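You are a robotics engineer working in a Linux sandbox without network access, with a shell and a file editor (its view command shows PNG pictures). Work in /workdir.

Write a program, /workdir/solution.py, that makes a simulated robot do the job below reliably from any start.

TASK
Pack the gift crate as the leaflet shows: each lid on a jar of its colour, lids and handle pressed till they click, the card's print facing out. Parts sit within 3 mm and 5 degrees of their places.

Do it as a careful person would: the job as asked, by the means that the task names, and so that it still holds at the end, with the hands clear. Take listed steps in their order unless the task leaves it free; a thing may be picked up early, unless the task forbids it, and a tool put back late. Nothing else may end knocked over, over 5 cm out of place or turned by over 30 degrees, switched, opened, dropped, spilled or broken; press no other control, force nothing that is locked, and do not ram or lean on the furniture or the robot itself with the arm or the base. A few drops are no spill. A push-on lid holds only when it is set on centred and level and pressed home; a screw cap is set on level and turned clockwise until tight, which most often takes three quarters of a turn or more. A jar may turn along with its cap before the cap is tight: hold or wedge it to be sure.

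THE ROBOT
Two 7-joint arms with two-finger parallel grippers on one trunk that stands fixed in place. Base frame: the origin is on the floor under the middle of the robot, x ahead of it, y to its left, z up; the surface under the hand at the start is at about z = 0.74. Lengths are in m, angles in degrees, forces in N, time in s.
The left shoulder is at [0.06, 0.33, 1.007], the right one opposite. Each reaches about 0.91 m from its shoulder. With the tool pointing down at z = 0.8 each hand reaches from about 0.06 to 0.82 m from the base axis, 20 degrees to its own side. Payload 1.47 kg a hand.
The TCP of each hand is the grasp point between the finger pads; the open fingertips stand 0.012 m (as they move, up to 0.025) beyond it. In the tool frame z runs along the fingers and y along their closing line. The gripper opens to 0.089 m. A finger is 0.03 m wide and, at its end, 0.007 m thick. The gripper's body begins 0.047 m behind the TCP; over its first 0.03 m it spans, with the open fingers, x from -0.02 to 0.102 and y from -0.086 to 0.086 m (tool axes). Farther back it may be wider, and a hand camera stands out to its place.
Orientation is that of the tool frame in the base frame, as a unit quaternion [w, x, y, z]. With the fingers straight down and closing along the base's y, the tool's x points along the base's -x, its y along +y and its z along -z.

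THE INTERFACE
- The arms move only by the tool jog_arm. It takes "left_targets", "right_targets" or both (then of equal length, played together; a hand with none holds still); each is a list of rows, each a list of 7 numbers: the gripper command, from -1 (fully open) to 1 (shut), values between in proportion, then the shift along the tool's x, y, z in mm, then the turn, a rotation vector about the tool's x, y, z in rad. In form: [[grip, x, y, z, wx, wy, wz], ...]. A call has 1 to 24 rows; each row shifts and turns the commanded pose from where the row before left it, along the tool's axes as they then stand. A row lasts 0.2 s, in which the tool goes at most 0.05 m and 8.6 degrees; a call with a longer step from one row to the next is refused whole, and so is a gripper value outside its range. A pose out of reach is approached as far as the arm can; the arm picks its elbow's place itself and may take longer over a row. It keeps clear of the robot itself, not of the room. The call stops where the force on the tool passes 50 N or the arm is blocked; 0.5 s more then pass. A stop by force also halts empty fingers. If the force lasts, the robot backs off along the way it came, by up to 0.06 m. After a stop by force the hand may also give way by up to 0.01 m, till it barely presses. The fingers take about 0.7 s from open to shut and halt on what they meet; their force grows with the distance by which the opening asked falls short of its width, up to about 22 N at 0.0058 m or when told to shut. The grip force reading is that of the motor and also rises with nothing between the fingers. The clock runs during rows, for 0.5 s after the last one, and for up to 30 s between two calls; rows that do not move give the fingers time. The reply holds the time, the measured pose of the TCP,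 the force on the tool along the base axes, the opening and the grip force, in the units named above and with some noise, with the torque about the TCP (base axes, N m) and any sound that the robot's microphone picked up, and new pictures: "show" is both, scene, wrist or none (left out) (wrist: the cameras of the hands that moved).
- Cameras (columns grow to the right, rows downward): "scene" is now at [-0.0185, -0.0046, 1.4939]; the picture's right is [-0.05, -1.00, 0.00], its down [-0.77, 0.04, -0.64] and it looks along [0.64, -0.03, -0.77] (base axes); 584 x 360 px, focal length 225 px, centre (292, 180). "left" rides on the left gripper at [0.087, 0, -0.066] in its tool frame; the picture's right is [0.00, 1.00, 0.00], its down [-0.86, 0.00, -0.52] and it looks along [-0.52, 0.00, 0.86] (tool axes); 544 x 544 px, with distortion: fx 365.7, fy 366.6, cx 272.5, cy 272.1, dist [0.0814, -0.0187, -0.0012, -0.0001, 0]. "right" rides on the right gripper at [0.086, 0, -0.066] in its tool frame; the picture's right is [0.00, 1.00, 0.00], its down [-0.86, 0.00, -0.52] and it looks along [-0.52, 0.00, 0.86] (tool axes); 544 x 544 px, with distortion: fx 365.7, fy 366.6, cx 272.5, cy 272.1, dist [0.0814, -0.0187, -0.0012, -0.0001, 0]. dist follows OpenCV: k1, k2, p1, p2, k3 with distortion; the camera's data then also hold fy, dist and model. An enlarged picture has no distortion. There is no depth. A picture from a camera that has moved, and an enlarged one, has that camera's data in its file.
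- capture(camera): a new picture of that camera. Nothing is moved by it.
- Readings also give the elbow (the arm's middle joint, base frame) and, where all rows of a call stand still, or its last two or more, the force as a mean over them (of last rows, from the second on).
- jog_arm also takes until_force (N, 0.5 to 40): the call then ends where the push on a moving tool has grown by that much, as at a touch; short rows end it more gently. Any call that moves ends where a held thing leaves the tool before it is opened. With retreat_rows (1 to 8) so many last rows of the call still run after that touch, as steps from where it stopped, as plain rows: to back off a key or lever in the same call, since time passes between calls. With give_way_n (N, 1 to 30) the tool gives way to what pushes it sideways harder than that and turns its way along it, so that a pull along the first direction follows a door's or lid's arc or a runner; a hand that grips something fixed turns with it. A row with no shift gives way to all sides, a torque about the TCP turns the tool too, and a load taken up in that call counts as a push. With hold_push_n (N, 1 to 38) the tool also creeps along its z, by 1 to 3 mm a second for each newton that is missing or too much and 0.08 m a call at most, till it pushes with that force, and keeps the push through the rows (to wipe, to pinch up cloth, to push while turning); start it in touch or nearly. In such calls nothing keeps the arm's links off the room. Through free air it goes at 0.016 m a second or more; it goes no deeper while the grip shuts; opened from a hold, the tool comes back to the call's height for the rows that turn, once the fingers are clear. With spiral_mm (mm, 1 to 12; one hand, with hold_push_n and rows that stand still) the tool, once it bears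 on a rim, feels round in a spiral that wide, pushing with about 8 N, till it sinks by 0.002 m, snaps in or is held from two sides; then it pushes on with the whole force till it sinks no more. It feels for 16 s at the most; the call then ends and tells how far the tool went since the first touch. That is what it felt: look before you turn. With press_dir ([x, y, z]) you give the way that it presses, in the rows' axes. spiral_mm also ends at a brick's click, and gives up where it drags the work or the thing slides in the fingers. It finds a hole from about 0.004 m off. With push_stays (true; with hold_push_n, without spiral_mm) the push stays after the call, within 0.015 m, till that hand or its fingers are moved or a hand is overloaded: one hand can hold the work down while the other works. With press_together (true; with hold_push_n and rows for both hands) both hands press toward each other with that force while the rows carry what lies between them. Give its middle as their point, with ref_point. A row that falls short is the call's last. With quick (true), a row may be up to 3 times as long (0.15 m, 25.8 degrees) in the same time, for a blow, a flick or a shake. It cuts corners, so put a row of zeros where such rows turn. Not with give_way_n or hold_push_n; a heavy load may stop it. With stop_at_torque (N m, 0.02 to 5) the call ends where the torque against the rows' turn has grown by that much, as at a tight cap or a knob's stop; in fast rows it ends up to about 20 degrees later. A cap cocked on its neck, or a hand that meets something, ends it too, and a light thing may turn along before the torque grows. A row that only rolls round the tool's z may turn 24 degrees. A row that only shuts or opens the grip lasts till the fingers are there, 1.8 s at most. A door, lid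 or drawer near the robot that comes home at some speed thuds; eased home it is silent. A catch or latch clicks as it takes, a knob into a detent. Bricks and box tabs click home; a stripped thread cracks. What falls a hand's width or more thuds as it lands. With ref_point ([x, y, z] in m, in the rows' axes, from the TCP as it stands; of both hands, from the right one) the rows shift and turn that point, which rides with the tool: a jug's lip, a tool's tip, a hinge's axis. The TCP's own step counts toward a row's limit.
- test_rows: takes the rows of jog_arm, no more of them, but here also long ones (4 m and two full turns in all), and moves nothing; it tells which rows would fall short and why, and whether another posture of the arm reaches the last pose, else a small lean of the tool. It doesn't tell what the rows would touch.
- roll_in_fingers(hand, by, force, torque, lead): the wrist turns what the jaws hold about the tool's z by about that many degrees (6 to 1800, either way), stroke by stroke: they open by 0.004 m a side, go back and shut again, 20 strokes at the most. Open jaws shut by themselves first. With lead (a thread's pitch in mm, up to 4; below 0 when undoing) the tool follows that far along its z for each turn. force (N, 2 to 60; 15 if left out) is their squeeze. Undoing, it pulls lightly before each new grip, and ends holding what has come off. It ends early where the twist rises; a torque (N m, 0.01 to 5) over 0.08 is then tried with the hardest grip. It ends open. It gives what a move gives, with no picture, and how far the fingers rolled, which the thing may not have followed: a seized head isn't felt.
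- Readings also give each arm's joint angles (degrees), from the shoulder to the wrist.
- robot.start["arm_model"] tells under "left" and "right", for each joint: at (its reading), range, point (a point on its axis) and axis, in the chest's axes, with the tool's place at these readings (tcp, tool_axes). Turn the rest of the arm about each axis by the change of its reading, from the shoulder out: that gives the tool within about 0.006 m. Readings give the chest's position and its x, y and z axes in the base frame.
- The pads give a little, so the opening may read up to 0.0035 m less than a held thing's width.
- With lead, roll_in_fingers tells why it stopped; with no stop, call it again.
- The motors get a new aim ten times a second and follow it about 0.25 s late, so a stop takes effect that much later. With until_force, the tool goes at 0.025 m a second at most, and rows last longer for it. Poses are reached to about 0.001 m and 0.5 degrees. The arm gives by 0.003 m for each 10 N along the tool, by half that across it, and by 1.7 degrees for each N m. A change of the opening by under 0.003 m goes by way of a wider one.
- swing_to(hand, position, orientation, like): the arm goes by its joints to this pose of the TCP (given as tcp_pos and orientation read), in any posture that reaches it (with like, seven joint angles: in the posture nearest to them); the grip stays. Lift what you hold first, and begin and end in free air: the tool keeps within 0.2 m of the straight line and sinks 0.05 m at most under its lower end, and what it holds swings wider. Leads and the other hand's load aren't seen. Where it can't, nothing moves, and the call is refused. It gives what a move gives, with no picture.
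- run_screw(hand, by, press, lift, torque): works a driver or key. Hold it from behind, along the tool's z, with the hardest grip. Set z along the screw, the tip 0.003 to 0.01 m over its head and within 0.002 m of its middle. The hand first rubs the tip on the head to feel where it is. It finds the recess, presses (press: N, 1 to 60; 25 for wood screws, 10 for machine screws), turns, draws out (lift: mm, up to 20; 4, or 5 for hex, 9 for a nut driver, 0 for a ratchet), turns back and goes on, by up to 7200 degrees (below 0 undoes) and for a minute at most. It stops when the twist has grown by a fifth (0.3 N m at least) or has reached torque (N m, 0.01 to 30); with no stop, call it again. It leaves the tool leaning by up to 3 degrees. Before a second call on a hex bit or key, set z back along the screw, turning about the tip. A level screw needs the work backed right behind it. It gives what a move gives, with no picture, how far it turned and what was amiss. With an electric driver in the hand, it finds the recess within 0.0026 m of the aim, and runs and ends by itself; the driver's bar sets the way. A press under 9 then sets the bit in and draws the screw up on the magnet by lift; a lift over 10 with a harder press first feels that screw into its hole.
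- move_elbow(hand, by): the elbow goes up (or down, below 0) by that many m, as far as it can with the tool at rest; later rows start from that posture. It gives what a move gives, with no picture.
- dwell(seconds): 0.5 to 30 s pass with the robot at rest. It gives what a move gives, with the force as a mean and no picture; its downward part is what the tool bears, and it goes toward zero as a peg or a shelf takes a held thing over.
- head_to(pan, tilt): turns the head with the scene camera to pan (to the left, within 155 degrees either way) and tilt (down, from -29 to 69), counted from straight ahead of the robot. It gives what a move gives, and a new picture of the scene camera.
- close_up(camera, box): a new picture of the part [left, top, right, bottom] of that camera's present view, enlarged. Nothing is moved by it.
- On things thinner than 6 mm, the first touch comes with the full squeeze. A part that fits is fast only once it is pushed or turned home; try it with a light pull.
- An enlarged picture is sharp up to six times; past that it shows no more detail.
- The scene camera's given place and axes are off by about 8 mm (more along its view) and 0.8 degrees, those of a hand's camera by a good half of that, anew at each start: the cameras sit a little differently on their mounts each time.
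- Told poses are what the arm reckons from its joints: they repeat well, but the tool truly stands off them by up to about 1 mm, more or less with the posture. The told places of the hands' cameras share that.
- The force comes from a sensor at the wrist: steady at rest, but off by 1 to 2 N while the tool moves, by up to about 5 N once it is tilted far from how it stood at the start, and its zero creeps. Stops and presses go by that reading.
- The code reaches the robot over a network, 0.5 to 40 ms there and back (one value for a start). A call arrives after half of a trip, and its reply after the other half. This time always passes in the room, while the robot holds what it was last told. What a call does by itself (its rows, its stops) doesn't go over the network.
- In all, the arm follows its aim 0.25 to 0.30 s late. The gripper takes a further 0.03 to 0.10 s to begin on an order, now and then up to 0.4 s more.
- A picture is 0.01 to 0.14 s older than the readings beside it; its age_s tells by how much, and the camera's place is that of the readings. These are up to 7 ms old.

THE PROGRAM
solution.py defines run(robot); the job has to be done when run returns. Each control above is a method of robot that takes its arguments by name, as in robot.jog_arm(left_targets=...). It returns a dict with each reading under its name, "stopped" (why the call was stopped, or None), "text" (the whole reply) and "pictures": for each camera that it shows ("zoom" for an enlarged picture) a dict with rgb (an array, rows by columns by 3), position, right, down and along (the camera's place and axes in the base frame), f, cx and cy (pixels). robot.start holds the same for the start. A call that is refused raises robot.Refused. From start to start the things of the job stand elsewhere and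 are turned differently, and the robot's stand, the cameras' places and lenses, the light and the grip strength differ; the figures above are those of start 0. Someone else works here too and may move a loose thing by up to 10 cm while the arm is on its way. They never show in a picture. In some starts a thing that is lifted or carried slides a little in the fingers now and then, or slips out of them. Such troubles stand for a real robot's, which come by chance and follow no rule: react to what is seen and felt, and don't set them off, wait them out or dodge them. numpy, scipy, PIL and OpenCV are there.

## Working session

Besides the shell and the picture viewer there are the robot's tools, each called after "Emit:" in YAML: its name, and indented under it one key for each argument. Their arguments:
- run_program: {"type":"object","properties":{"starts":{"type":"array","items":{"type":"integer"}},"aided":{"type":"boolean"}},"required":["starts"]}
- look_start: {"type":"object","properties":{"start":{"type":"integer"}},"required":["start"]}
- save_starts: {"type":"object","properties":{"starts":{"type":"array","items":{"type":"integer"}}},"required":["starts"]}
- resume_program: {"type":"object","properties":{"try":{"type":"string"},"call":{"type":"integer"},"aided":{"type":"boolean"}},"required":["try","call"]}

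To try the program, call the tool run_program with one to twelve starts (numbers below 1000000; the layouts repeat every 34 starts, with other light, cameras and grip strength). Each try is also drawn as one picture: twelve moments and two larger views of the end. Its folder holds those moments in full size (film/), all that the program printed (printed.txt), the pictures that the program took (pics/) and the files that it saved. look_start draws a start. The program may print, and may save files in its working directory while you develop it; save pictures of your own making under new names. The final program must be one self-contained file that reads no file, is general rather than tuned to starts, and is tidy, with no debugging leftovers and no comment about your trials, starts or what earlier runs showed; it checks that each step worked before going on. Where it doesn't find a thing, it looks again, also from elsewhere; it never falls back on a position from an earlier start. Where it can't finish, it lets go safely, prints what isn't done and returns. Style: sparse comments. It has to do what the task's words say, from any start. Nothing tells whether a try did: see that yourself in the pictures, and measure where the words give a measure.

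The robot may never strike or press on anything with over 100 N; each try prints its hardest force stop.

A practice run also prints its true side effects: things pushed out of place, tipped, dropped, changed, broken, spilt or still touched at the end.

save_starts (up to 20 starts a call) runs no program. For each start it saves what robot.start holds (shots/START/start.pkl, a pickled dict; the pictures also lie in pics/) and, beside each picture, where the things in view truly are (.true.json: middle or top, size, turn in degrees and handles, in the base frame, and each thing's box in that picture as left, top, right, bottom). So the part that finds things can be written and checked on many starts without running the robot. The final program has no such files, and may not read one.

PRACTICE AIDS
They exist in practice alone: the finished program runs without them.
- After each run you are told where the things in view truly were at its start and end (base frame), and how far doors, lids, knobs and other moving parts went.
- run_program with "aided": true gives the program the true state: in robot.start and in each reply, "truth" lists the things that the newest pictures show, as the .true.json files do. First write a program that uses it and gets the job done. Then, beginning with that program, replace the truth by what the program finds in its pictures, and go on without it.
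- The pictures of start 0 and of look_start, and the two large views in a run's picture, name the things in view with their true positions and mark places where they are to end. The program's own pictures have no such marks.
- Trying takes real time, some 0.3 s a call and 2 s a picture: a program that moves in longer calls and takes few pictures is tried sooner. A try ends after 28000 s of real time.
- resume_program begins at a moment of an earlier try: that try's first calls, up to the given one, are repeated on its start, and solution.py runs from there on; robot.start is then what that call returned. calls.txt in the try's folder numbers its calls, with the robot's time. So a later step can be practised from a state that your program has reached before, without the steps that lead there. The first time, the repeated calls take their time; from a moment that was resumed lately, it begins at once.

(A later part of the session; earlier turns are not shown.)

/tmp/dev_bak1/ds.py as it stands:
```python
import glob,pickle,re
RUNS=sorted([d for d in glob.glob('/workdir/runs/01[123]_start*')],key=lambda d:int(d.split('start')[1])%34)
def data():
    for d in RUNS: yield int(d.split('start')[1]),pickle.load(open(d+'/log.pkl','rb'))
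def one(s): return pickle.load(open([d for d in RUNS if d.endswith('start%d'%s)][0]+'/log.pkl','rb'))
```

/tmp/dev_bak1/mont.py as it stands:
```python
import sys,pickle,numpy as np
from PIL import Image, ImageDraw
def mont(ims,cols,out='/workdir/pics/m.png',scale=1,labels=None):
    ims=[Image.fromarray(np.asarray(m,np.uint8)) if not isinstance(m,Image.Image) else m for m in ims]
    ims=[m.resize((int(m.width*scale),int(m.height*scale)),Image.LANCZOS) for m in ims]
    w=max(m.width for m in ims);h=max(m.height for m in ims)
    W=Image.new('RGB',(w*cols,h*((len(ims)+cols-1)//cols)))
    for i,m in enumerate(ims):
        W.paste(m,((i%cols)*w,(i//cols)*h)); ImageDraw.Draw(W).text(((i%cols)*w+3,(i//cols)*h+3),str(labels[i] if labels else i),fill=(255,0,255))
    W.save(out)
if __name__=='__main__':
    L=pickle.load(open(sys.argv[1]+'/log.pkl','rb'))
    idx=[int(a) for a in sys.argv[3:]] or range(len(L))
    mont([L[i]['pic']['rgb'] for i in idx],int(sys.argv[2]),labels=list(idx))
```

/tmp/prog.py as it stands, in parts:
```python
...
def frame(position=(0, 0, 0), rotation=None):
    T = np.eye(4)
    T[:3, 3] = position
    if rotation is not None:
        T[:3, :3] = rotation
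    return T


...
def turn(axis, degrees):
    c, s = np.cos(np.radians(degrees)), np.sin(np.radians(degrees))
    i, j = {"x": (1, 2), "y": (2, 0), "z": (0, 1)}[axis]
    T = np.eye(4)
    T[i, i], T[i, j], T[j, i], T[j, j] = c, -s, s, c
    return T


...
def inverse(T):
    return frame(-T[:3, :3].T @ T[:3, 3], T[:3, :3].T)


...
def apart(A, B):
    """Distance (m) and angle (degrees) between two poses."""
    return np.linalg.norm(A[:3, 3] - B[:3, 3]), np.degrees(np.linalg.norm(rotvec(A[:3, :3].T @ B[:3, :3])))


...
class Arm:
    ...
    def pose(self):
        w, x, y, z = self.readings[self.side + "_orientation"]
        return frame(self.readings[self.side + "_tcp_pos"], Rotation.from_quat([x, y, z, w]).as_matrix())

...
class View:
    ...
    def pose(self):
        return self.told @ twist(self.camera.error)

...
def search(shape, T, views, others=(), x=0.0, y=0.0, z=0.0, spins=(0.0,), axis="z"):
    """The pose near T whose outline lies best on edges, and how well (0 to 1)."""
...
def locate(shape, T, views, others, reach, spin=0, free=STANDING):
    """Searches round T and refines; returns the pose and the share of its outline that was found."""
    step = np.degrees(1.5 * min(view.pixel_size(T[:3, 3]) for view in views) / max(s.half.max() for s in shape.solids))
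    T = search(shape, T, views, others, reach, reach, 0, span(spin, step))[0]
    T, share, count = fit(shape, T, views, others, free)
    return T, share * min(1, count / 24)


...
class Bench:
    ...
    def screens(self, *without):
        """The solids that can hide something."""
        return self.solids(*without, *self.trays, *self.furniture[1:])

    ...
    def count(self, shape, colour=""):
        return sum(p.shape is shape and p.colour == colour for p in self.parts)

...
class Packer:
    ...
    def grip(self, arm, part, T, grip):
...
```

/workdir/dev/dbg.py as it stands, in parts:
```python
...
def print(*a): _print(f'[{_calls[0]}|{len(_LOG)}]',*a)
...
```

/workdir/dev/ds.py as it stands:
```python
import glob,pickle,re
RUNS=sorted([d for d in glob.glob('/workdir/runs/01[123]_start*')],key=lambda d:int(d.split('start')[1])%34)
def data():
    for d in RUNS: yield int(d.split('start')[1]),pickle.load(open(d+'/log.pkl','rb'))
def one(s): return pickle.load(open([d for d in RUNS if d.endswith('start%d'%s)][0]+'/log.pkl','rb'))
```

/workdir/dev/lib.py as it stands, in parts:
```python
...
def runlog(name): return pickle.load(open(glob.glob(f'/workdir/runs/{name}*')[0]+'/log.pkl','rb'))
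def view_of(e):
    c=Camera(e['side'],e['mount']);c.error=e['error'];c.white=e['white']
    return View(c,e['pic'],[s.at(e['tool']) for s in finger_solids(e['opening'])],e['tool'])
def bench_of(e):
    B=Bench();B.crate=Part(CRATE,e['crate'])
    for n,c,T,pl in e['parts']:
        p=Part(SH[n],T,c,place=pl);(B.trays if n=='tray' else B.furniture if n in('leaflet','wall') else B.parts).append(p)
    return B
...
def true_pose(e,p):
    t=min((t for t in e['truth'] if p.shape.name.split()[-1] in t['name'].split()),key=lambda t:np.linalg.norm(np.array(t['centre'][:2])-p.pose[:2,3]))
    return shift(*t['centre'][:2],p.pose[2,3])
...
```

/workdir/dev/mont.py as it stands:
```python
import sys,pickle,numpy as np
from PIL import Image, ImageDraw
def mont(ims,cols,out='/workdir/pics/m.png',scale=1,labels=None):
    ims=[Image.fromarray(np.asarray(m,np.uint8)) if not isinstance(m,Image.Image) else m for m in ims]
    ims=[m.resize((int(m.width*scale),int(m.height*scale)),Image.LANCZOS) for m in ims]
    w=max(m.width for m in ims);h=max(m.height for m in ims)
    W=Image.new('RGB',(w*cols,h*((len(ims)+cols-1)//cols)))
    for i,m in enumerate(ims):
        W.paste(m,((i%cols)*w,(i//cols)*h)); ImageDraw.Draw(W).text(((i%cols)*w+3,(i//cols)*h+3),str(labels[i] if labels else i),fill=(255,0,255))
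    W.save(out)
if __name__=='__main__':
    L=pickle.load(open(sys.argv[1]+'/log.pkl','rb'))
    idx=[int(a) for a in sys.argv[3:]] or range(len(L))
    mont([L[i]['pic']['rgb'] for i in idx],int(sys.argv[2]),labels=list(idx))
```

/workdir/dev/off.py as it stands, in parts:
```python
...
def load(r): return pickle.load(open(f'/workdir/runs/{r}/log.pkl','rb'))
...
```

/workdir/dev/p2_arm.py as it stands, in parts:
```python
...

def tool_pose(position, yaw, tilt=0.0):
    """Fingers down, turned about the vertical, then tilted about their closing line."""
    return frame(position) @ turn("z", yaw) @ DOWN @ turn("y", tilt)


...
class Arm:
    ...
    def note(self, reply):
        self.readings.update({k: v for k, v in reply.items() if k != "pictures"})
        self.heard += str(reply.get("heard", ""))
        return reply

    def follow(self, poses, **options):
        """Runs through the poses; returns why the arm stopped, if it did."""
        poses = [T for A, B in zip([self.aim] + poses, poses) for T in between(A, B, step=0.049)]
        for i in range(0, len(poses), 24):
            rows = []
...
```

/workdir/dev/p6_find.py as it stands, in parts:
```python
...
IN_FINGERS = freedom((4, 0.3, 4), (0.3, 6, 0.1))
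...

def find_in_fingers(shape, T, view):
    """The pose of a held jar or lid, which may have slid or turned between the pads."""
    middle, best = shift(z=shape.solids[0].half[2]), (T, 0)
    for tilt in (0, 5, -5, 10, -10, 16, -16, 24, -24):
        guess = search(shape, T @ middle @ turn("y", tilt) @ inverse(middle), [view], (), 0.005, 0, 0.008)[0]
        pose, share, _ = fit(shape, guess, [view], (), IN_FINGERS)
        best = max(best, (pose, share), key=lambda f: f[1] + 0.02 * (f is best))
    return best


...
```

```bash
cd /workdir/dev; cat t6.py t9.py t10.py t11.py t8.py v.py xlib.py; nproc; ls ../runs
```

```text
from lib import *
for s in [int(a) for a in sys.argv[1:]] or [int(d.split('start')[1]) for d in RUNS]:
    L,cams,V,C=calibrated(s);P=true_parts(L);t=time.time();R=[p for p in P if p.shape in(JAR,LID)];others=[x for p in P if p not in R and p.shape is not TRAY for x in p.solids]
    ex=[];seen={p:[] for p in R}
    for i in (1,2,3,4,9,10,15,16):
        for f in spot(V[i],others,ground_of(P)):
            p=min(R,key=lambda p:gap(p,f))
            if gap(p,f)<.025 and p.shape is f.shape and p.colour==f.colour:seen[p].append((i,f.quality))
            else: ex.append((i,f))
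    un=[c for c in COLOURS if sum(p.shape is LID and p.colour==c for p in R)<2][0]
    cand=[e for e in ex if e[1].shape is LID and e[1].colour==un];b=max(cand,key=lambda e:e[1].quality)[1] if cand else None
    odd=[e for e in ex if not(e in cand and gap(e[1],b)<.03)]
    print(s,'unl',len(ex)-len(odd),'FP',[(i,str(f),f.pose[:2,3].round(2).tolist(),round(float(f.quality),2)) for i,f in odd],'noscene',[str(p) for p in R if not any(i<5 for i,q in seen[p])],'none',[(str(p),p.pose[:2,3].round(2).tolist()) for p in R if not seen[p]],'weak',[(str(p),round(float(max(q for i,q in seen[p])),2)) for p in R if seen[p] and max(q for i,q in seen[p])<.6],flush=True)
from lib import *
from dataclasses import replace
def variant(lines,side=(26,8,50)): return replace(JAR,lines=lines,side=side)
VS={'old':JAR,'stripe':variant([circle(26,46.5,1,96,True)]),'two':variant([circle(26,46.5,1,96,True),circle(26,11,1,48,True)]),
 'rim':variant([circle(26,46.5,1,96,True),circle(24.3,85,1,64)],(26,8,70)),'tall':variant([circle(26,46.5,1,96,True)],(26,8,70))}
res={k:{} for k in VS};rng=np.random.default_rng(0)
for n in ('016_start11','016_start3'):
  L=runlog(n)
  for i,e in enumerate(L[:57]):
    if e['tag'] in('line_up','pack','fetch') and i>18 and not(e['load'] and e['load'][0]!='lid'):
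        B=bench_of(e);v=view_of(e)
        p=min((p for p in B.parts if p.shape in(JAR,LID)),key=lambda p:np.linalg.norm(p.pose[:2,3]-e['tool'][:2,3])-p.pose[2,3]*.1)
        if p.shape is not JAR: continue
        own=SH[e['load'][0]].at(e['tool']@e['grasp']) if e['load'] else []
        Tt=true_pose(e,p);row=[]
        for k,sh in VS.items():
          for mode in 'sf':
           for r in range(6):
            T0=shift(*rng.uniform(-.003,.003,2))@Tt
            T,share=locate(sh,T0,[v],B.screens(p)+own,.004) if mode=='s' else fit(sh,T0,[v],B.screens(p)+own,reaches=(8,4,2,1.5))[:2]
            d=((T-Tt)[:3,3]@e['tool'][:3,:3]*1000)[:2];res[k].setdefault(e['tag']+mode,[]).append([*d,share])
for k in res:
    print(k)
    for t,d in sorted(res[k].items()): d=np.array(d);print('   ',t,np.mean(d,0).round(2),np.std(d,0).round(2),'bad',(np.hypot(d[:,0],d[:,1])>1.6).mean().round(2),'minshare',d[:,2].min().round(2))
from lib import *
IN=freedom((4,.3,4),(.3,6,.1))
def in_hand(shape,T,view):
    best=None
    for tilt in (0,5,-5,10,-10,16,-16,24,-24):
        c=T@shift(z=shape.solids[0].half[2])@turn('y',tilt)@shift(z=-shape.solids[0].half[2])
        c=search(shape,c,[view],(),.005,0,.006)[0]
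        c,share,n=fit(shape,c,[view],(),IN)
        if best is None or share>best[1]+.05: best=c,share,tilt
    return best
rng=np.random.default_rng(0)
for n in sys.argv[1:]:
  L=runlog(n)
  for i,e in enumerate(L):
    if e['load'] and e['load'][0] in('jar','lid'):
        T=e['tool']@e['grasp'];sh=SH[e['load'][0]];v=view_of(e);h=[[0,0,{'jar':.0425,'lid':.006}[sh.name]]]
        t=min(e['truth'],key=lambda t:np.linalg.norm(np.array(t['centre'])-apply(T,h)[0]),default=None)
        f=lambda T:((np.array(t['centre'])-apply(T,h)[0])@e['tool'][:3,:3]*1000).round(1)
        if not t or np.abs(f(T)).max()>20: continue
        t0=time.time();M,share,tilt=in_hand(sh,T,v);dt=time.time()-t0
        P=T@shift(.003,0,-.004)@turn('y',3);M2=in_hand(sh,P,v)[0]
        print(i,sh.name,'prior',f(T),'fit',f(M),f(M2),'tilt',t['tilt'],round(np.degrees(np.arccos(M[2,2])),1),round(np.degrees(np.arccos(M2[2,2])),1),'ext',round((t['foot_top_z'][1]-t['foot_top_z'][0])*1000),round(share,2),tilt,round(dt,2))
from lib import *
from dataclasses import replace
IN=freedom((4,.3,4),(.3,6,.1))
D={'jar':[],'lid':[]}
for n in ('016_start11','016_start3'):
  for i,e in enumerate(runlog(n)):
    if e['load'] and e['load'][0] in D and e['tag']=='line_up':
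        T=e['tool']@e['grasp'];h=[[0,0,{'jar':.0425,'lid':.006}[e['load'][0]]]]
        t=min(e['truth'],key=lambda t:np.linalg.norm(np.array(t['centre'])-apply(T,h)[0]))
        if np.linalg.norm(t['centre']-apply(T,h)[0])<.01 and t['tilt']<2: D[e['load'][0]].append((e,view_of(e),T,h,t))
def ev(name,sh):
    R=[]
    for e,v,T,h,t in D[name]:
        M,share,_=fit(sh,search(sh,T,[v],(),.003,0,.003)[0],[v],(),IN)
        R.append([*((np.array(t['centre'])-apply(M,h)[0])@e['tool'][:3,:3]*1000),np.degrees((e['tool'][:3,0]@M[:3,2])-(e['tool'][:3,0]@T[:3,2])),share])
    return np.mean(R,0).round(2),np.std(R,0).round(2)
for r in (26.3,26.5):
  for z in (47,47.4):
    for lo in (10.6,11.5):
        print(r,z,lo,*ev('jar',replace(JAR,lines=[circle(r,z,1,96,True),circle(r,lo,1,32,True)],side=(r,8,70))))
for r in (25.5,25.8):
  for rb,zb in ((26.5,0),(26.5,.5),(26.3,0)):
        print(r,rb,zb,*ev('lid',replace(LID,lines=[circle(r,12,count=64),circle(rb,zb,1)])))
from lib import *
arms=fake_arms()
def desc(pick,sh,goal,solids):
    tilt=np.degrees(np.arcsin(pick.grip.pose[0,2]))
    return f"{pick.arm.side[0]}{tilt:.0f}{'' if pick.grip.cost<DETOUR and putting(pick.arm,sh,goal,pick.grip,solids)[1] is not None else '*'}"
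for s in [int(a) for a in sys.argv[1:]] or [int(d.split('start')[1]) for d in RUNS]:
    L=one(s);P=true_parts(L);C=P[0].pose;t=time.time();out=[];P.append(Part(WALL,frame(P[-1].pose[:3,3])))
    steps=[(LONG,'',shift(0,0,.007))]+[(SHORT,'',shift(k*.032,0,.007)@turn('z',90)) for k in BOTH]
    cells=[(c,shift(u,v,.007)) for c,u in zip(COLOURS,(-.064,0,.064)) for v in(-.032,.032)]
    cells.sort(key=lambda c:-np.linalg.norm((C@c[1])[:2,3]-arms[0].shoulder[:2]))
    steps+=[(JAR,c,T) for c,T in cells]+[(LID,c,T@shift(z=.076)) for c,T in cells]+[(HANDLE,'',shift(z=.0158)),(CARD,'',shift(0,-.0712,.012))]
    for sh,c,pl in steps:
        cand=[p for p in P if p.shape is sh and p.colour==c and p.place is None]
        if not cand:
            P.append(Part(sh,C@pl,c,place=pl));continue
        S=lambda p:[x for q in P if q is not p for x in q.solids]
        res=[(plan_pick(arms,p,C@pl,S(p)),p) for p in cand]
        (cost,plan),p=min(res,key=lambda r:r[0][0])
        if not plan or cost>6: out.append(f"{sh.name}:{desc(plan,sh,C@pl,S(p))}({cost:.0f})" if plan else f"{sh.name}:NONE{p.pose[:2,3].round(2)}")
        p.pose=C@pl;p.place=pl
    print(s,' '.join(out),f'{time.time()-t:.0f}s',flush=True)
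from lib import *
L=runlog(sys.argv[1]);idx=[int(a) for a in sys.argv[3:]]
if not idx:
    for i,e in enumerate(L):print(i,e['call'],e['tag'],e['side'][0],e['load'] or '',end=' | ')
else: mont([overlay(L[i]) for i in idx],int(sys.argv[2]),labels=[f"{i} {L[i]['tag']}" for i in idx])
import numpy as np, pickle, time
from scipy.spatial.transform import Rotation as Rot
DOWN=np.diag([-1.,1,-1])
def rz(d): return Rot.from_euler('z',d,degrees=True).as_matrix()
def ry(d): return Rot.from_euler('y',d,degrees=True).as_matrix()
def rx(d): return Rot.from_euler('x',d,degrees=True).as_matrix()
def ori(yaw,tilt=0,roll=0): return rz(yaw)@DOWN@ry(tilt)@rx(roll)
class X:
    def __init__(s,robot):
        s.r=robot; s.last=dict(robot.start); s.grip={'left':-1,'right':-1}; s.log=[]
    def upd(s,r):
        s.last.update({k:v for k,v in r.items() if k!='pictures'}); return r
    def pose(s,h):
        q=s.last[h+'_orientation']
        return np.array(s.last[h+'_tcp_pos']),Rot.from_quat([q[1],q[2],q[3],q[0]]).as_matrix()
    def rows(s,h,p,R,step=.045,turn=8):
        p0,R0=s.pose(h); p=np.array(p,float)
        w=Rot.from_matrix(R0.T@R).as_rotvec()
        n=int(max(1,np.ceil(np.linalg.norm(p-p0)/step),np.ceil(np.degrees(np.linalg.norm(w))/turn)))
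        return [[s.grip[h],*((R0@Rot.from_rotvec(w*i/n).as_matrix()).T@(p-p0)/n*1000),*(w/n)] for i in range(n)]
    def go(s,h,p,R,step=.045,turn=8,**k):
        rows=[[float(x) for x in r] for r in s.rows(h,p,R,step,turn)]
        for i in range(0,len(rows),24):
            r=s.upd(s.r.jog_arm(**{h+'_targets':rows[i:i+24]},**k))
            if r['stopped']: break
        p1,R1=s.pose(h)
        print(h,'go',np.round(p,4),'err',np.round((p1-p)*1000,1),np.round(np.degrees(Rot.from_matrix(R1@R.T).as_rotvec()),2),(r['stopped'] or '')[:20],'j4',r[h+'_joint angles'][3],r[h+'_contact_force'],[l for l in extra(r)[0] if 'allow' not in l and not l.startswith('stopped')])
        return r
    def g(s,h,v,n=1):
        s.grip[h]=v
        r=s.upd(s.r.jog_arm(**{h+'_targets':[[v,0,0,0,0,0,0]]*n}))
        print(h,'grip',v,r[h+'_width'],r[h+'_finger_force'],r[h+'_contact_force'],'t',r['t']); return r
    def pic(s,h,box=None,tag=''):
        r=s.r.close_up(camera=h,box=box) if box else s.r.capture(camera=h)
        P=r['pictures']['zoom' if box else h]
        s.log.append(dict(h=h,tag=tag,pic=P,state={k:v for k,v in s.last.items() if k not in('pictures','arm_model','text')},text=r['text'],truth=r.get('truth')))
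        return r
    def save(s): pickle.dump(s.log,open('log.pkl','wb'))
def swing(x,h,p,R):
    s=1 if h=='right' else -1
    S=np.array([.06,-.33*s,1.007]);d=np.array(p)-.247*R[:,2]-S;u=d-R[:,2]*(d@R[:,2]);u/=np.linalg.norm(u)
    j7=s*np.degrees(np.arctan2(-u@R[:,1],u@R[:,0]))
    like=[s*np.degrees(np.arctan2(d[1],d[0])),20,0,90,0,75,j7]
    q=Rot.from_matrix(R).as_quat()
    r=x.upd(x.r.swing_to(hand=h,position=list(map(float,p)),orientation=[float(q[3]),*map(float,q[:3])],like=list(map(float,like))))
    print(h,'swing',np.round(like),r[h+'_joint angles'],r[h+'_tcp_pos'],r['stopped'],r['t'])
def extra(r):
    return [l for l in r['text'].split('\n') if not l.startswith(('left_','right_','chest','head','t:'))],[k for k in r if not k.startswith(('left_','right_','chest','head'))]
def reach(h,p,R):
    S=np.array([.06,.33 if h=='left' else -.33,1.007]);d=np.array(p)-.247*R[:,2]-S;a=d@R[:,2]
    return round(float(np.hypot(a,np.sqrt(d@d-a*a)-.0757)),4)
def fm(x,h,tag=''):
    r=x.upd(x.r.dwell(seconds=.5));print('   F',tag,r[h+'_contact_force'],r[h+'_moment'],r[h+'_width'],r[h+'_finger_force'])
2
002_start1
003_start1
004_start11
005_start11
006_start11
007_start18
008_start18
009_start11
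010_start11
011_start14
012_start0
012_start1
012_start2
012_start3
012_start4
012_start5
012_start6
012_start7
012_start8
012_start9
013_start44
013_start45
013_start46
013_start47
013_start49
013_start50
013_start51
013_start52
013_start53
014_start11
015_start0
015_start11
015_start3
016_start11
016_start3
017_start0
017_start1
017_start11
017_start12
017_start4
017_start7
018_start11
```

```bash
cd /workdir/dev
time python t6.py 2>&1 | cut -c1-300
```

```text
0 unl 3 FP [] noscene ['red jar'] none [] weak []
1 unl 3 FP [] noscene [] none [] weak []
2 unl 4 FP [] noscene [] none [] weak [('red jar', 0.57)]
3 unl 3 FP [] noscene [] none [] weak []
4 unl 3 FP [] noscene [] none [] weak []
5 unl 3 FP [] noscene [] none [] weak []
6 unl 3 FP [] noscene [] none [] weak []
7 unl 4 FP [] noscene [] none [] weak [('yellow jar', 0.36)]
8 unl 1 FP [] noscene [] none [] weak []
9 unl 3 FP [] noscene [] none [] weak []
44 unl 3 FP [] noscene [] none [] weak []
45 unl 2 FP [] noscene [] none [] weak []
46 unl 1 FP [] noscene [] none [] weak []
47 unl 2 FP [] noscene ['red jar'] none [('red jar', [0.4, -0.05])] weak []
14 unl 4 FP [] noscene [] none [] weak []
49 unl 3 FP [] noscene [] none [] weak []
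50 unl 3 FP [] noscene [] none [] weak []
51 unl 3 FP [] noscene [] none [] weak []
52 unl 2 FP [] noscene [] none [] weak []
53 unl 2 FP [] noscene [] none [] weak []
real	4m18.589s
user	4m16.576s
sys	0m0.434s
```

```bash
cd /workdir/dev; cat > t12.py <<'E'
from lib import *
# accuracy of confirm-like location in the fetch views vs truth
for n in sys.argv[1:]:
  L=runlog(n);out=[]
  for i,e in enumerate(L):
    if e['tag']=='fetch':
        B=bench_of(e);v=view_of(e)
        p=min((p for p in B.parts if p.place is None),key=lambda p:np.linalg.norm(p.pose[:2,3]-(e['tool'][:3,3]+e['tool'][:3,2]*.1)[:2]))
        if not p.shape.side: continue
        try: Tt=true_pose(e,p)
        except ValueError: continue
        if apart(Tt,frame(p.pose[:3,3]))[0]>.015: continue
        T,share=locate(p.shape,p.pose,[v],B.screens(p),.008)
        d=((T-Tt)[:3,3]@e['tool'][:3,:3]*1000)[:2]
        out.append(f"{i}{p.shape.name[0]}({d[0]:.1f},{d[1]:.1f}|{share:.2f})")
  print(n,' '.join(out))
E
python t12.py 017_start0 017_start4 017_start7 017_start1 017_start11 017_start12
```

```text
017_start0 32j(-0.5,0.2|0.83) 35j(-0.7,0.3|0.83) 40j(-0.9,0.3|0.79) 43j(-0.9,0.0|0.85) 46j(-1.1,-0.1|0.70) 49j(-1.0,0.1|0.71) 53j(-1.2,0.1|0.74)
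017_start4 16j(-0.3,-0.6|0.78) 19j(-0.4,-0.1|0.90) 22j(-0.6,-1.0|0.82) 25j(-0.1,-0.2|0.83) 28j(-0.5,-0.2|0.74) 31j(-0.1,-0.3|0.93) 34l(-0.8,-0.6|0.95) 37l(-0.9,-0.2|0.82)
017_start7 17j(-0.2,0.3|0.78) 20j(-0.3,0.2|0.83) 23j(-0.1,-0.0|0.75) 26j(0.0,-0.1|0.85) 28j(0.1,-0.2|0.82) 31j(-0.3,-0.3|0.89) 34j(0.1,0.2|0.82) 37l(-1.1,0.2|0.89) 40l(0.3,-0.3|0.93) 43l(-0.7,0.3|0.96) 46l(-0.7,0.2|0.75) 49l(-0.3,0.2|0.83)
017_start1 17j(0.2,0.8|0.76) 20j(0.3,0.1|0.80) 23j(0.4,-0.5|0.86) 26j(-0.8,0.8|0.88) 29j(-0.8,-0.1|0.88) 32j(-1.0,0.1|0.79) 34j(-0.6,0.2|0.76) 37l(0.1,-0.3|0.96) 39l(0.1,-0.2|0.92) 41l(0.2,-0.1|0.91)
017_start11 16j(-0.1,-0.4|0.75) 19j(-1.1,0.9|0.72) 22j(-0.9,0.1|0.95) 25j(-0.5,-0.4|0.93) 28j(-0.5,1.4|0.78) 31j(0.1,-0.8|0.73) 34l(-0.3,1.3|0.97) 37l(0.1,0.8|0.84) 44l(-0.3,0.0|0.96) 47l(-0.3,0.7|0.94) 50l(0.0,0.1|0.99)
017_start12 17j(0.2,0.8|0.76) 20j(0.3,0.1|0.80) 23j(0.4,-0.5|0.86) 26j(-0.8,0.8|0.88) 29j(-0.8,-0.1|0.88) 32j(-1.0,0.1|0.79) 34j(-0.6,0.2|0.76) 37l(0.1,-0.3|0.96) 39l(0.1,-0.2|0.92) 41l(0.2,-0.1|0.91)
```

```bash
cd /workdir/runs; for d in 015_* 016_* 017_*; do echo "== $d"; grep -v "^ *File\|^Traceback\|^ *\^" $d/printed.txt | cut -c1-210 | head -24; done
```

```text
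== 015_start0
[230|31]     jog_arm t=348.9 stopped in row 4 (left hand): the held thing left the tool; the commanded pose is now the measured one 
[230|31] Trying again: the green jar slipped out of the fingers.
[301|42] green jar (0, 0) short 1.2 
[343|46] yellow jar off [1.  0.6]
[380|50] Trying again: the red jar is not where it was.
[428|60] Trying again: the red jar is not where it was.
[428|60] un
    Packer(robot).work()
    ~~~~~~~~~~~~~~~~~~^^
    self.pack(places)
    ~~~~~~~~~^^^^^^^^
    pick = self.fetch(part, self.goal(place), pick)
    self.confirm(part, self.look(arm))
    ~~~~~~~~~~~~^^^^^^^^^^^^^^^^^^^^^^
    raise Trouble(f"the {part} is not where it was")
<run_path>.Trouble: the red jar is not where it was

[428|60] calls 428 cpu 73
== 015_start11
[145|20] Trying again: the yellow jar is not where it was.
[193|30] Trying again: the yellow jar is not where it was.
[241|40] Trying again: the yellow jar is not where it was.
[241|40]     Packer(robot).work()
    ~~~~~~~~~~~~~~~~~~^^
    self.pack(places)
    ~~~~~~~~~^^^^^^^^
    pick = self.fetch(part, self.goal(place), pick)
    self.confirm(part, self.look(arm))
    ~~~~~~~~~~~~^^^^^^^^^^^^^^^^^^^^^^
    raise Trouble(f"the {part} is not where it was")
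<run_path>.Trouble: the yellow jar is not where it was

[241|40] calls 241 cpu 60
== 015_start3
[47|10] Trying again: no long divider is in sight and in reach.
[64|12] Trying again: no long divider is in sight and in reach.
[81|14] Trying again: no long divider is in sight and in reach.
[81|14]  ~~~~^^^^^^^^^^^^^
    Packer(robot).work()
    ~~~~~~~~~~~~~~~~~~^^
    self.pack(places)
    ~~~~~~~~~^^^^^^^^
    place, part, pick = self.choose(places)
                        ~~~~~~~~~~~^^^^^^^^
    raise Trouble(f"no {places[0].shape.name} is in sight and in reach")
<run_path>.Trouble: no long divider is in sight and in reach

[81|14] calls 81 cpu 39
== 016_start11
[149|20] weak yellow jar 0.65 0.71
[178|22] yellow jar off [2.4 2.4]
[243|28] yellow jar off [1.2 0.9]
[247|29] weak red jar 0.63 0.97
[379|40] yellow lid off [0.4 1.9]
[403|42] green lid (0, 0) short -1.7 snap
[440|46] yellow lid off [0.4 2. ]
[470|48] red lid (0, 0) short 2.3 
[476|48] red lid (1.5, 0) short 2.8 
[483|48] red lid (-1.5, 0) short 3.3 
[490|48] red lid (0, 1.5) short 2.6 
[497|48] red lid (0, -1.5) short 2.7 
[504|48] red lid (3, 0) short 2.4 
[509|48] red lid (-3, 0) short 5.2 
[510|48] Trying again: the red lid would not go home.
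[568|59] red lid (0, 0) short 2.7 
[574|59] red lid (1.5, 0) short 2.7 
[581|59] red lid (-1.5, 0) short 2.9 
[588|59] red lid (0, 1.5) short 2.5 
[595|59] red lid (0, -1.5) short 2.8 
[602|59] red lid (3, 0) short 2.6 
[609|59] red lid (-3, 0) short 5.0 
[610|59] Trying again: the red lid would not go home.
[610|59] e "solution.py", line 1487, in run
== 016_start3
[77|12] long divider (0, 0) short 4.1 
[84|12] long divider (1.5, 0) short 2.6 
[90|12] long divider (-1.5, 0) short 41.8 
[96|12] long divider (0, 1.5) short 40.8 
[102|12] long divider (0, -1.5) short 38.2 
[106|12] long divider (3, 0) short 1.5 
[197|21] yellow jar (0, 0) short 1.5 
[203|22] yellow jar off [0.7 1.6]
[234|25] green jar off [1.5 1.3]
[238|26] weak yellow jar 0.64 0.73
[260|27] yellow jar (0, 0) short 1.7 
[298|32] weak green jar 0.67 0.97
[395|40] yellow lid off [-1.7  1.2]
[424|43] green lid off [-1.   0.9]
[485|49] red lid off [-1.1  1.3]
[512|52] green lid off [0.4 1.5]
[610|61] calls 610 cpu 64
== 017_start0
[98|20]   TRUE slide long divider [ 0.5 -0.4  6.1] 4
[107|20] long divider (0, 0) first 11.3 then 5.3 
[114|20] long divider pressed -0.9
[127|21]     jog_arm t=212.1 stopped in row 3 (left hand): the held thing left the tool; the commanded pose is now the measured one 
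[127|21] Trying again: the short divider slipped out of the fingers.
[190|30] short divider pressed -0.8
[221|32] short divider pressed -0.7
[242|34]   TRUE slide yellow jar [-0.7 -0.3  3.9] 2
[280|37]   TRUE slide green jar [-1.5 -0.8 13.8] 2
[280|37] weak load 0.76
[283|38]   TRUE slide green jar [ 0.8 -0.6  0.9] 6
[295|39] green jar off [4.1 2.3]
[411|50] weak red jar 0.0 0.0
[411|50] Trying again: the red jar is not where it was.
[435|54] weak red jar 0.0 0.0
[435|54] Trying again: the red jar is not where it was.
[479|63] Trying again: no jar is in sight and in reach.
[479|63] run(spy)
         ~~~~^^^^^
    Packer(robot).work()
    ~~~~~~~~~~~~~~~~~~^^
    self.pack(places)
    ~~~~~~~~~^^^^^^^^
    place, part, pick = self.choose(places)
== 017_start1
[83|12] long divider pressed -4.1
[105|14] Trying again: the short divider cannot be brought to its place.
[115|15]   TRUE slide short divider [-1.   0.2  3.7] 4
[120|16] Trying again: the short divider cannot be handed over.
[131|17]   TRUE slide short divider [-1.7  0.8  5.2] 6
[136|18] Trying again: the short divider cannot be handed over.
[136|18] ile "solution.py", line 1579, in run
    try: _run(spy)
         ~~~~^^^^^
    Packer(robot).work()
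    ~~~~~~~~~~~~~~~~~~^^
    self.pack(places)
    ~~~~~~~~~^^^^^^^^
    arm = self.hand_over(arm, self.goal(place))
    raise Trouble(f"the {part} cannot be handed over")
<run_path>.Trouble: the short divider cannot be handed over

[137|18] FINAL 16 worst 815.9 14 out
[137|18] calls 137 cpu 34
== 017_start11
[89|12] long divider pressed 0.0
[127|14] short divider pressed -0.2
[163|16] short divider pressed 0.1
[439|40] green lid off [-1.5  1. ]
[465|42] weak yellow lid 0.59 1.0
[494|44] weak crate 0.68
[617|55] handle (0, 0) miss 31.7
[628|56] handle (1.5, 0) miss 32.4
[639|57] handle (-1.5, 0) miss 31.2
[648|58] handle (0, 1.5) miss 30.9
[660|59] handle (0, -1.5) miss 29.2
[671|60] handle (3, 0) miss 33.6
[680|61] handle (-3, 0) miss 29.7
[689|62] handle (5, 0) miss 32.0
[701|63] handle (-5, 0) miss 29.7
[702|63] Trying again: the handle would not go home.
[722|65] handle (0, 0) first 2.1 then 0.8 
[722|65] handle (0, 0) miss 0.8
[734|66] handle (1.5, 0) miss 24.9
[742|67] handle (-1.5, 0) miss 30.0
[751|68] handle (0, 1.5) miss 28.5
[765|69] handle (0, -1.5) first 2.2 then 0.4 
[765|69] handle (0, -1.5) miss 0.4
[776|70] handle (3, 0) miss 29.4
== 017_start12
[79|12] long divider pressed -0.1
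[115|15] weak crate 0.69
[132|15] short divider pressed 1.0
[172|17] short divider pressed 0.1
[356|33] Trying again: the fingers did not close on the yellow jar.
[403|38] Trying again: the fingers met something over the red lid.
[421|40] Trying again: the fingers met something over the red lid.
[439|42] Trying again: the fingers met something over the red lid.
[439|42] ~~~~~~~~~~~~~~~^^
    self.pack(places)
    ~~~~~~~~~^^^^^^^^
    pick = self.fetch(part, self.goal(place), pick)
    self.grip(arm, part, pick.pose, pick.grip)
    ~~~~~~~~~^^^^^^^^^^^^^^^^^^^^^^^^^^^^^^^^^
    raise Trouble(f"the fingers met something over the {part}")
<run_path>.Trouble: the fingers met something over the red lid

[440|42] FINAL 16 worst 320.2 6 out
[440|42] calls 440 cpu 71
== 017_start4
[79|12] long divider pressed -0.2
[111|14] short divider pressed -0.3
[147|16] short divider pressed -0.2
[413|41] weak yellow lid 0.34 1.0
[413|41] Trying again: the yellow lid is not where it was.
[428|43] weak yellow lid 0.44 1.0
[428|43] Trying again: the yellow lid is not where it was.
[443|45] weak yellow lid 0.43 1.0
[443|45] Trying again: the yellow lid is not where it was.
[443|45] , line 1534, in run
    Packer(robot).work()
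    ~~~~~~~~~~~~~~~~~~^^
    self.pack(places)
    ~~~~~~~~~^^^^^^^^
    pick = self.fetch(part, self.goal(place), pick)
    self.confirm(part, view)
    ~~~~~~~~~~~~^^^^^^^^^^^^
    raise Trouble(f"the {part} is not where it was")
<run_path>.Trouble: the yellow lid is not where it was

[444|45] FINAL 16 worst 543.4 ['gift card [263. 217.  -6.] tilt 0', 'red lid [536.  26. -83.] tilt 0', 'red lid [347. 271. -83.] tilt 0', 'green lid [ 57. 105. -83.] tilt 0']
[444|45] calls 444 cpu 57
== 017_start7
[85|12] long divider pressed 0.1
[125|14] short divider pressed 0.1
[146|16]   TRUE slide short divider [ 2.5 -0.1 -0.5] 0
[152|16] short divider (0, 0) miss 37.8
[166|17] short divider (1.5, 0) first -0.7 then -0.8 
[173|17] short divider pressed 0.0
[300|27]     jog_arm t=459.5 stopped in row 6 (right hand): the held thing left the tool; the commanded pose is now the measured one 
[301|27] Trying again: the red jar slipped out of the fingers.
[418|38] weak red lid 0.61 1.0
[512|45]   TRUE slide yellow lid [-0.2 -0.5 -7.4] 1
[528|47] weak red lid 0.56 1.0
[555|48] red lid (0, 0) first 2.3 then 2.3 snap
[640|57] handle (0, 0) first 0.3 then -0.7 snap
[678|59] FINAL 16 worst 1.9 []
[678|59] calls 678 cpu 57
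```

```bash
cd /workdir/dev; sed -i "s#def runlog(name): .*#def runlog(name): return pickle.load(open(f'/workdir/runs/{name}/log.pkl','rb'))#" lib.py; python - <<'E'
from lib import *
for n in ('016_start3','016_start11','017_start0','017_start1','017_start4','017_start7','017_start11','017_start12'):
    L=runlog(n);d={}
    for e in L:
        if e['load']: d.setdefault(e['load'][0],[]).append(e['opening'])
    print(n,{k:(min(v),max(v)) for k,v in d.items()})
E
head -c 1500 ../runs/017_start7/calls.txt; tail -3 ../runs/017_start7/calls.txt | cut -c1-200
```

```text
016_start3 {'long divider': (0.004, 0.004), 'short divider': (0.004, 0.004), 'jar': (0.0512, 0.0521), 'lid': (0.0525, 0.0527), 'handle': (0.0181, 0.0181), 'card': (0.0027, 0.0027)}
016_start11 {'long divider': (0.004, 0.004), 'short divider': (0.004, 0.004), 'jar': (0.0512, 0.0516), 'lid': (0.052, 0.0528)}
017_start0 {'long divider': (0.004, 0.004), 'short divider': (0.004, 0.004), 'jar': (0.0512, 0.052)}
017_start1 {'long divider': (0.004, 0.004), 'short divider': (0.004, 0.004)}
017_start4 {'long divider': (0.0039, 0.0039), 'short divider': (0.0039, 0.0039), 'jar': (0.0512, 0.0521), 'lid': (0.0529, 0.0529)}
017_start7 {'long divider': (0.004, 0.004), 'short divider': (0.004, 0.004), 'jar': (0.0512, 0.0521), 'lid': (0.0521, 0.0527), 'handle': (0.0181, 0.0181), 'card': (0.0027, 0.0027)}
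017_start11 {'long divider': (0.004, 0.004), 'short divider': (0.004, 0.004), 'jar': (0.0512, 0.052), 'lid': (0.052, 0.0528), 'handle': (0.018, 0.018)}
017_start12 {'long divider': (0.004, 0.004), 'short divider': (0.004, 0.004), 'jar': (0.0512, 0.052)}
1 2.6 s swing_to
2 5.6 s swing_to
3 6.7 s head_to
4 6.8 s close_up
5 11.3 s jog_arm
6 12.3 s dwell
7 12.4 s capture
8 15.0 s jog_arm
9 16.0 s dwell
10 16.1 s capture
11 19.1 s jog_arm
12 20.1 s dwell
13 20.2 s capture
14 23.6 s jog_arm
15 24.6 s dwell
16 24.7 s capture
17 28.4 s jog_arm
18 32.5 s jog_arm
19 34.2 s swing_to
20 38.5 s jog_arm
21 39.5 s dwell
22 39.5 s capture
23 42.2 s jog_arm
24 43.2 s dwell
25 43.2 s capture
26 46.5 s jog_arm
27 47.5 s dwell
28 47.5 s capture
29 51.0 s jog_arm
30 52.0 s dwell
31 52.0 s capture
32 55.2 s jog_arm
33 59.6 s jog_arm
34 61.2 s swing_to
35 61.2 s close_up
36 61.2 s close_up
37 61.3 s close_up
38 61.3 s close_up
39 65.1 s jog_arm
40 66.2 s dwell
41 66.2 s capture
42 67.1 s jog_arm
43 70.8 s jog_arm
44 71.6 s swing_to
45 75.0 s jog_arm
46 76.0 s dwell
47 76.1 s capture
48 85.2 s jog_arm
49 88.6 s jog_arm
50 89.4 s swing_to
51 93.2 s jog_arm
52 93.9 s jog_arm
53 95.0 s dwell
54 95.0 s capture
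55 96.7 s jog_arm
56 97.5 s jog_arm
57 100.5 s jog_arm
58 101.3 s jog_arm
59 102.1 s jog_arm
60 102.9 s jog_arm
61 103.7 s jog_arm
62 105.7 s jog_arm
63 106.5 s jog_arm
64 107.3 s jog_arm
65 108.1 s jog_arm
66 109.0 s jog_arm
67 110.2 s jog_arm
68 111.8 s jog_arm
69 114.5 s jog_arm
70 115.5 s dwell
71 115.5 s capture
72 116.5 s jog_arm
73 120.0 s jog_arm
74 120.9 s jog_arm
75 124.5 s jog_arm
76 128.7 s jog_arm
77 131.5 s jog_arm
78 133.2 s jog_arm
79 134.2 s jog_arm
80 135.8 s jog_arm
81 136.8 s jog_arm
82 137.8 s jog_arm
83 138.6 s jog_arm
84 14676 1006.5 s jog_arm
677 1007.5 s swing_to
678 1007.6 s capture
```

```bash
cd /workdir/dev; cp -r /workdir/dev /tmp/dev_bak2; python - <<'E'
import re
def sub(f,a,b,n=1):
    s=open(f).read();assert s.count(a)>=1,(f,a);open(f,'w').write(s.replace(a,b) if n==0 else s.replace(a,b,n))
# arm
sub('p2_arm.py','''def tool_pose(''','''class Dropped(Trouble):
    def __init__(self, part):
        super().__init__(f"the {part} slipped out of the fingers")
        self.part = part


def tool_pose(''')
sub('p2_arm.py','''        self.heard += str(reply.get("heard", ""))
        return reply
''','''        self.heard += str(reply.get("heard", ""))
        if self.load and (self.opening < 0.5 * self.grip.width or "left the tool" in str(reply.get("stopped"))):
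            self.load.pose, self.aim = self.load_pose, self.pose
            lost, self.load = self.load, None
            raise Dropped(lost)
        return reply
''')
# fingers
sub('p6_find.py',open('p6_find.py').read().split('def find_in_fingers')[1].split('\n\n\n')[0],'''(shape, T, view, grip):
    """The pose of a held part, which may have slid or turned between the pads."""
    def seen_from_pads(T):
        return T @ pads

    pads = frame(grip.pose[:3, 3], grip.pose[:3, :3])
    held, best = Turned(shape, inverse(pads)), (T @ pads, 0)
    for across, along in ((0.005, 0.008), (0.018, 0.022)):
        for tilt in (0, 5, -5, 10, -10, 16, -16, 24, -24) if best[1] < 0.75 else ():
            guess = search(held, T @ pads @ turn("y", tilt), [view], (), across, 0, along)[0]
            best = max(best, fit(held, guess, [view], (), IN_FINGERS)[:2], key=lambda f: f[1] + 0.02 * (f is best))
    return best[0] @ inverse(pads), best[1]''')
E
grep -n "def find_in_fingers" -A14 p6_find.py
```

```text
44:def find_in_fingers(shape, T, view, grip):
45-    """The pose of a held part, which may have slid or turned between the pads."""
46-    def seen_from_pads(T):
47-        return T @ pads
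48-
49-    pads = frame(grip.pose[:3, 3], grip.pose[:3, :3])
50-    held, best = Turned(shape, inverse(pads)), (T @ pads, 0)
51-    for across, along in ((0.005, 0.008), (0.018, 0.022)):
52-        for tilt in (0, 5, -5, 10, -10, 16, -16, 24, -24) if best[1] < 0.75 else ():
53-            guess = search(held, T @ pads @ turn("y", tilt), [view], (), across, 0, along)[0]
54-            best = max(best, fit(held, guess, [view], (), IN_FINGERS)[:2], key=lambda f: f[1] + 0.02 * (f is best))
55-    return best[0] @ inverse(pads), best[1]
56-
57-
58-def paint_score(shape, colour, T, view, others, reach=0.0):
```

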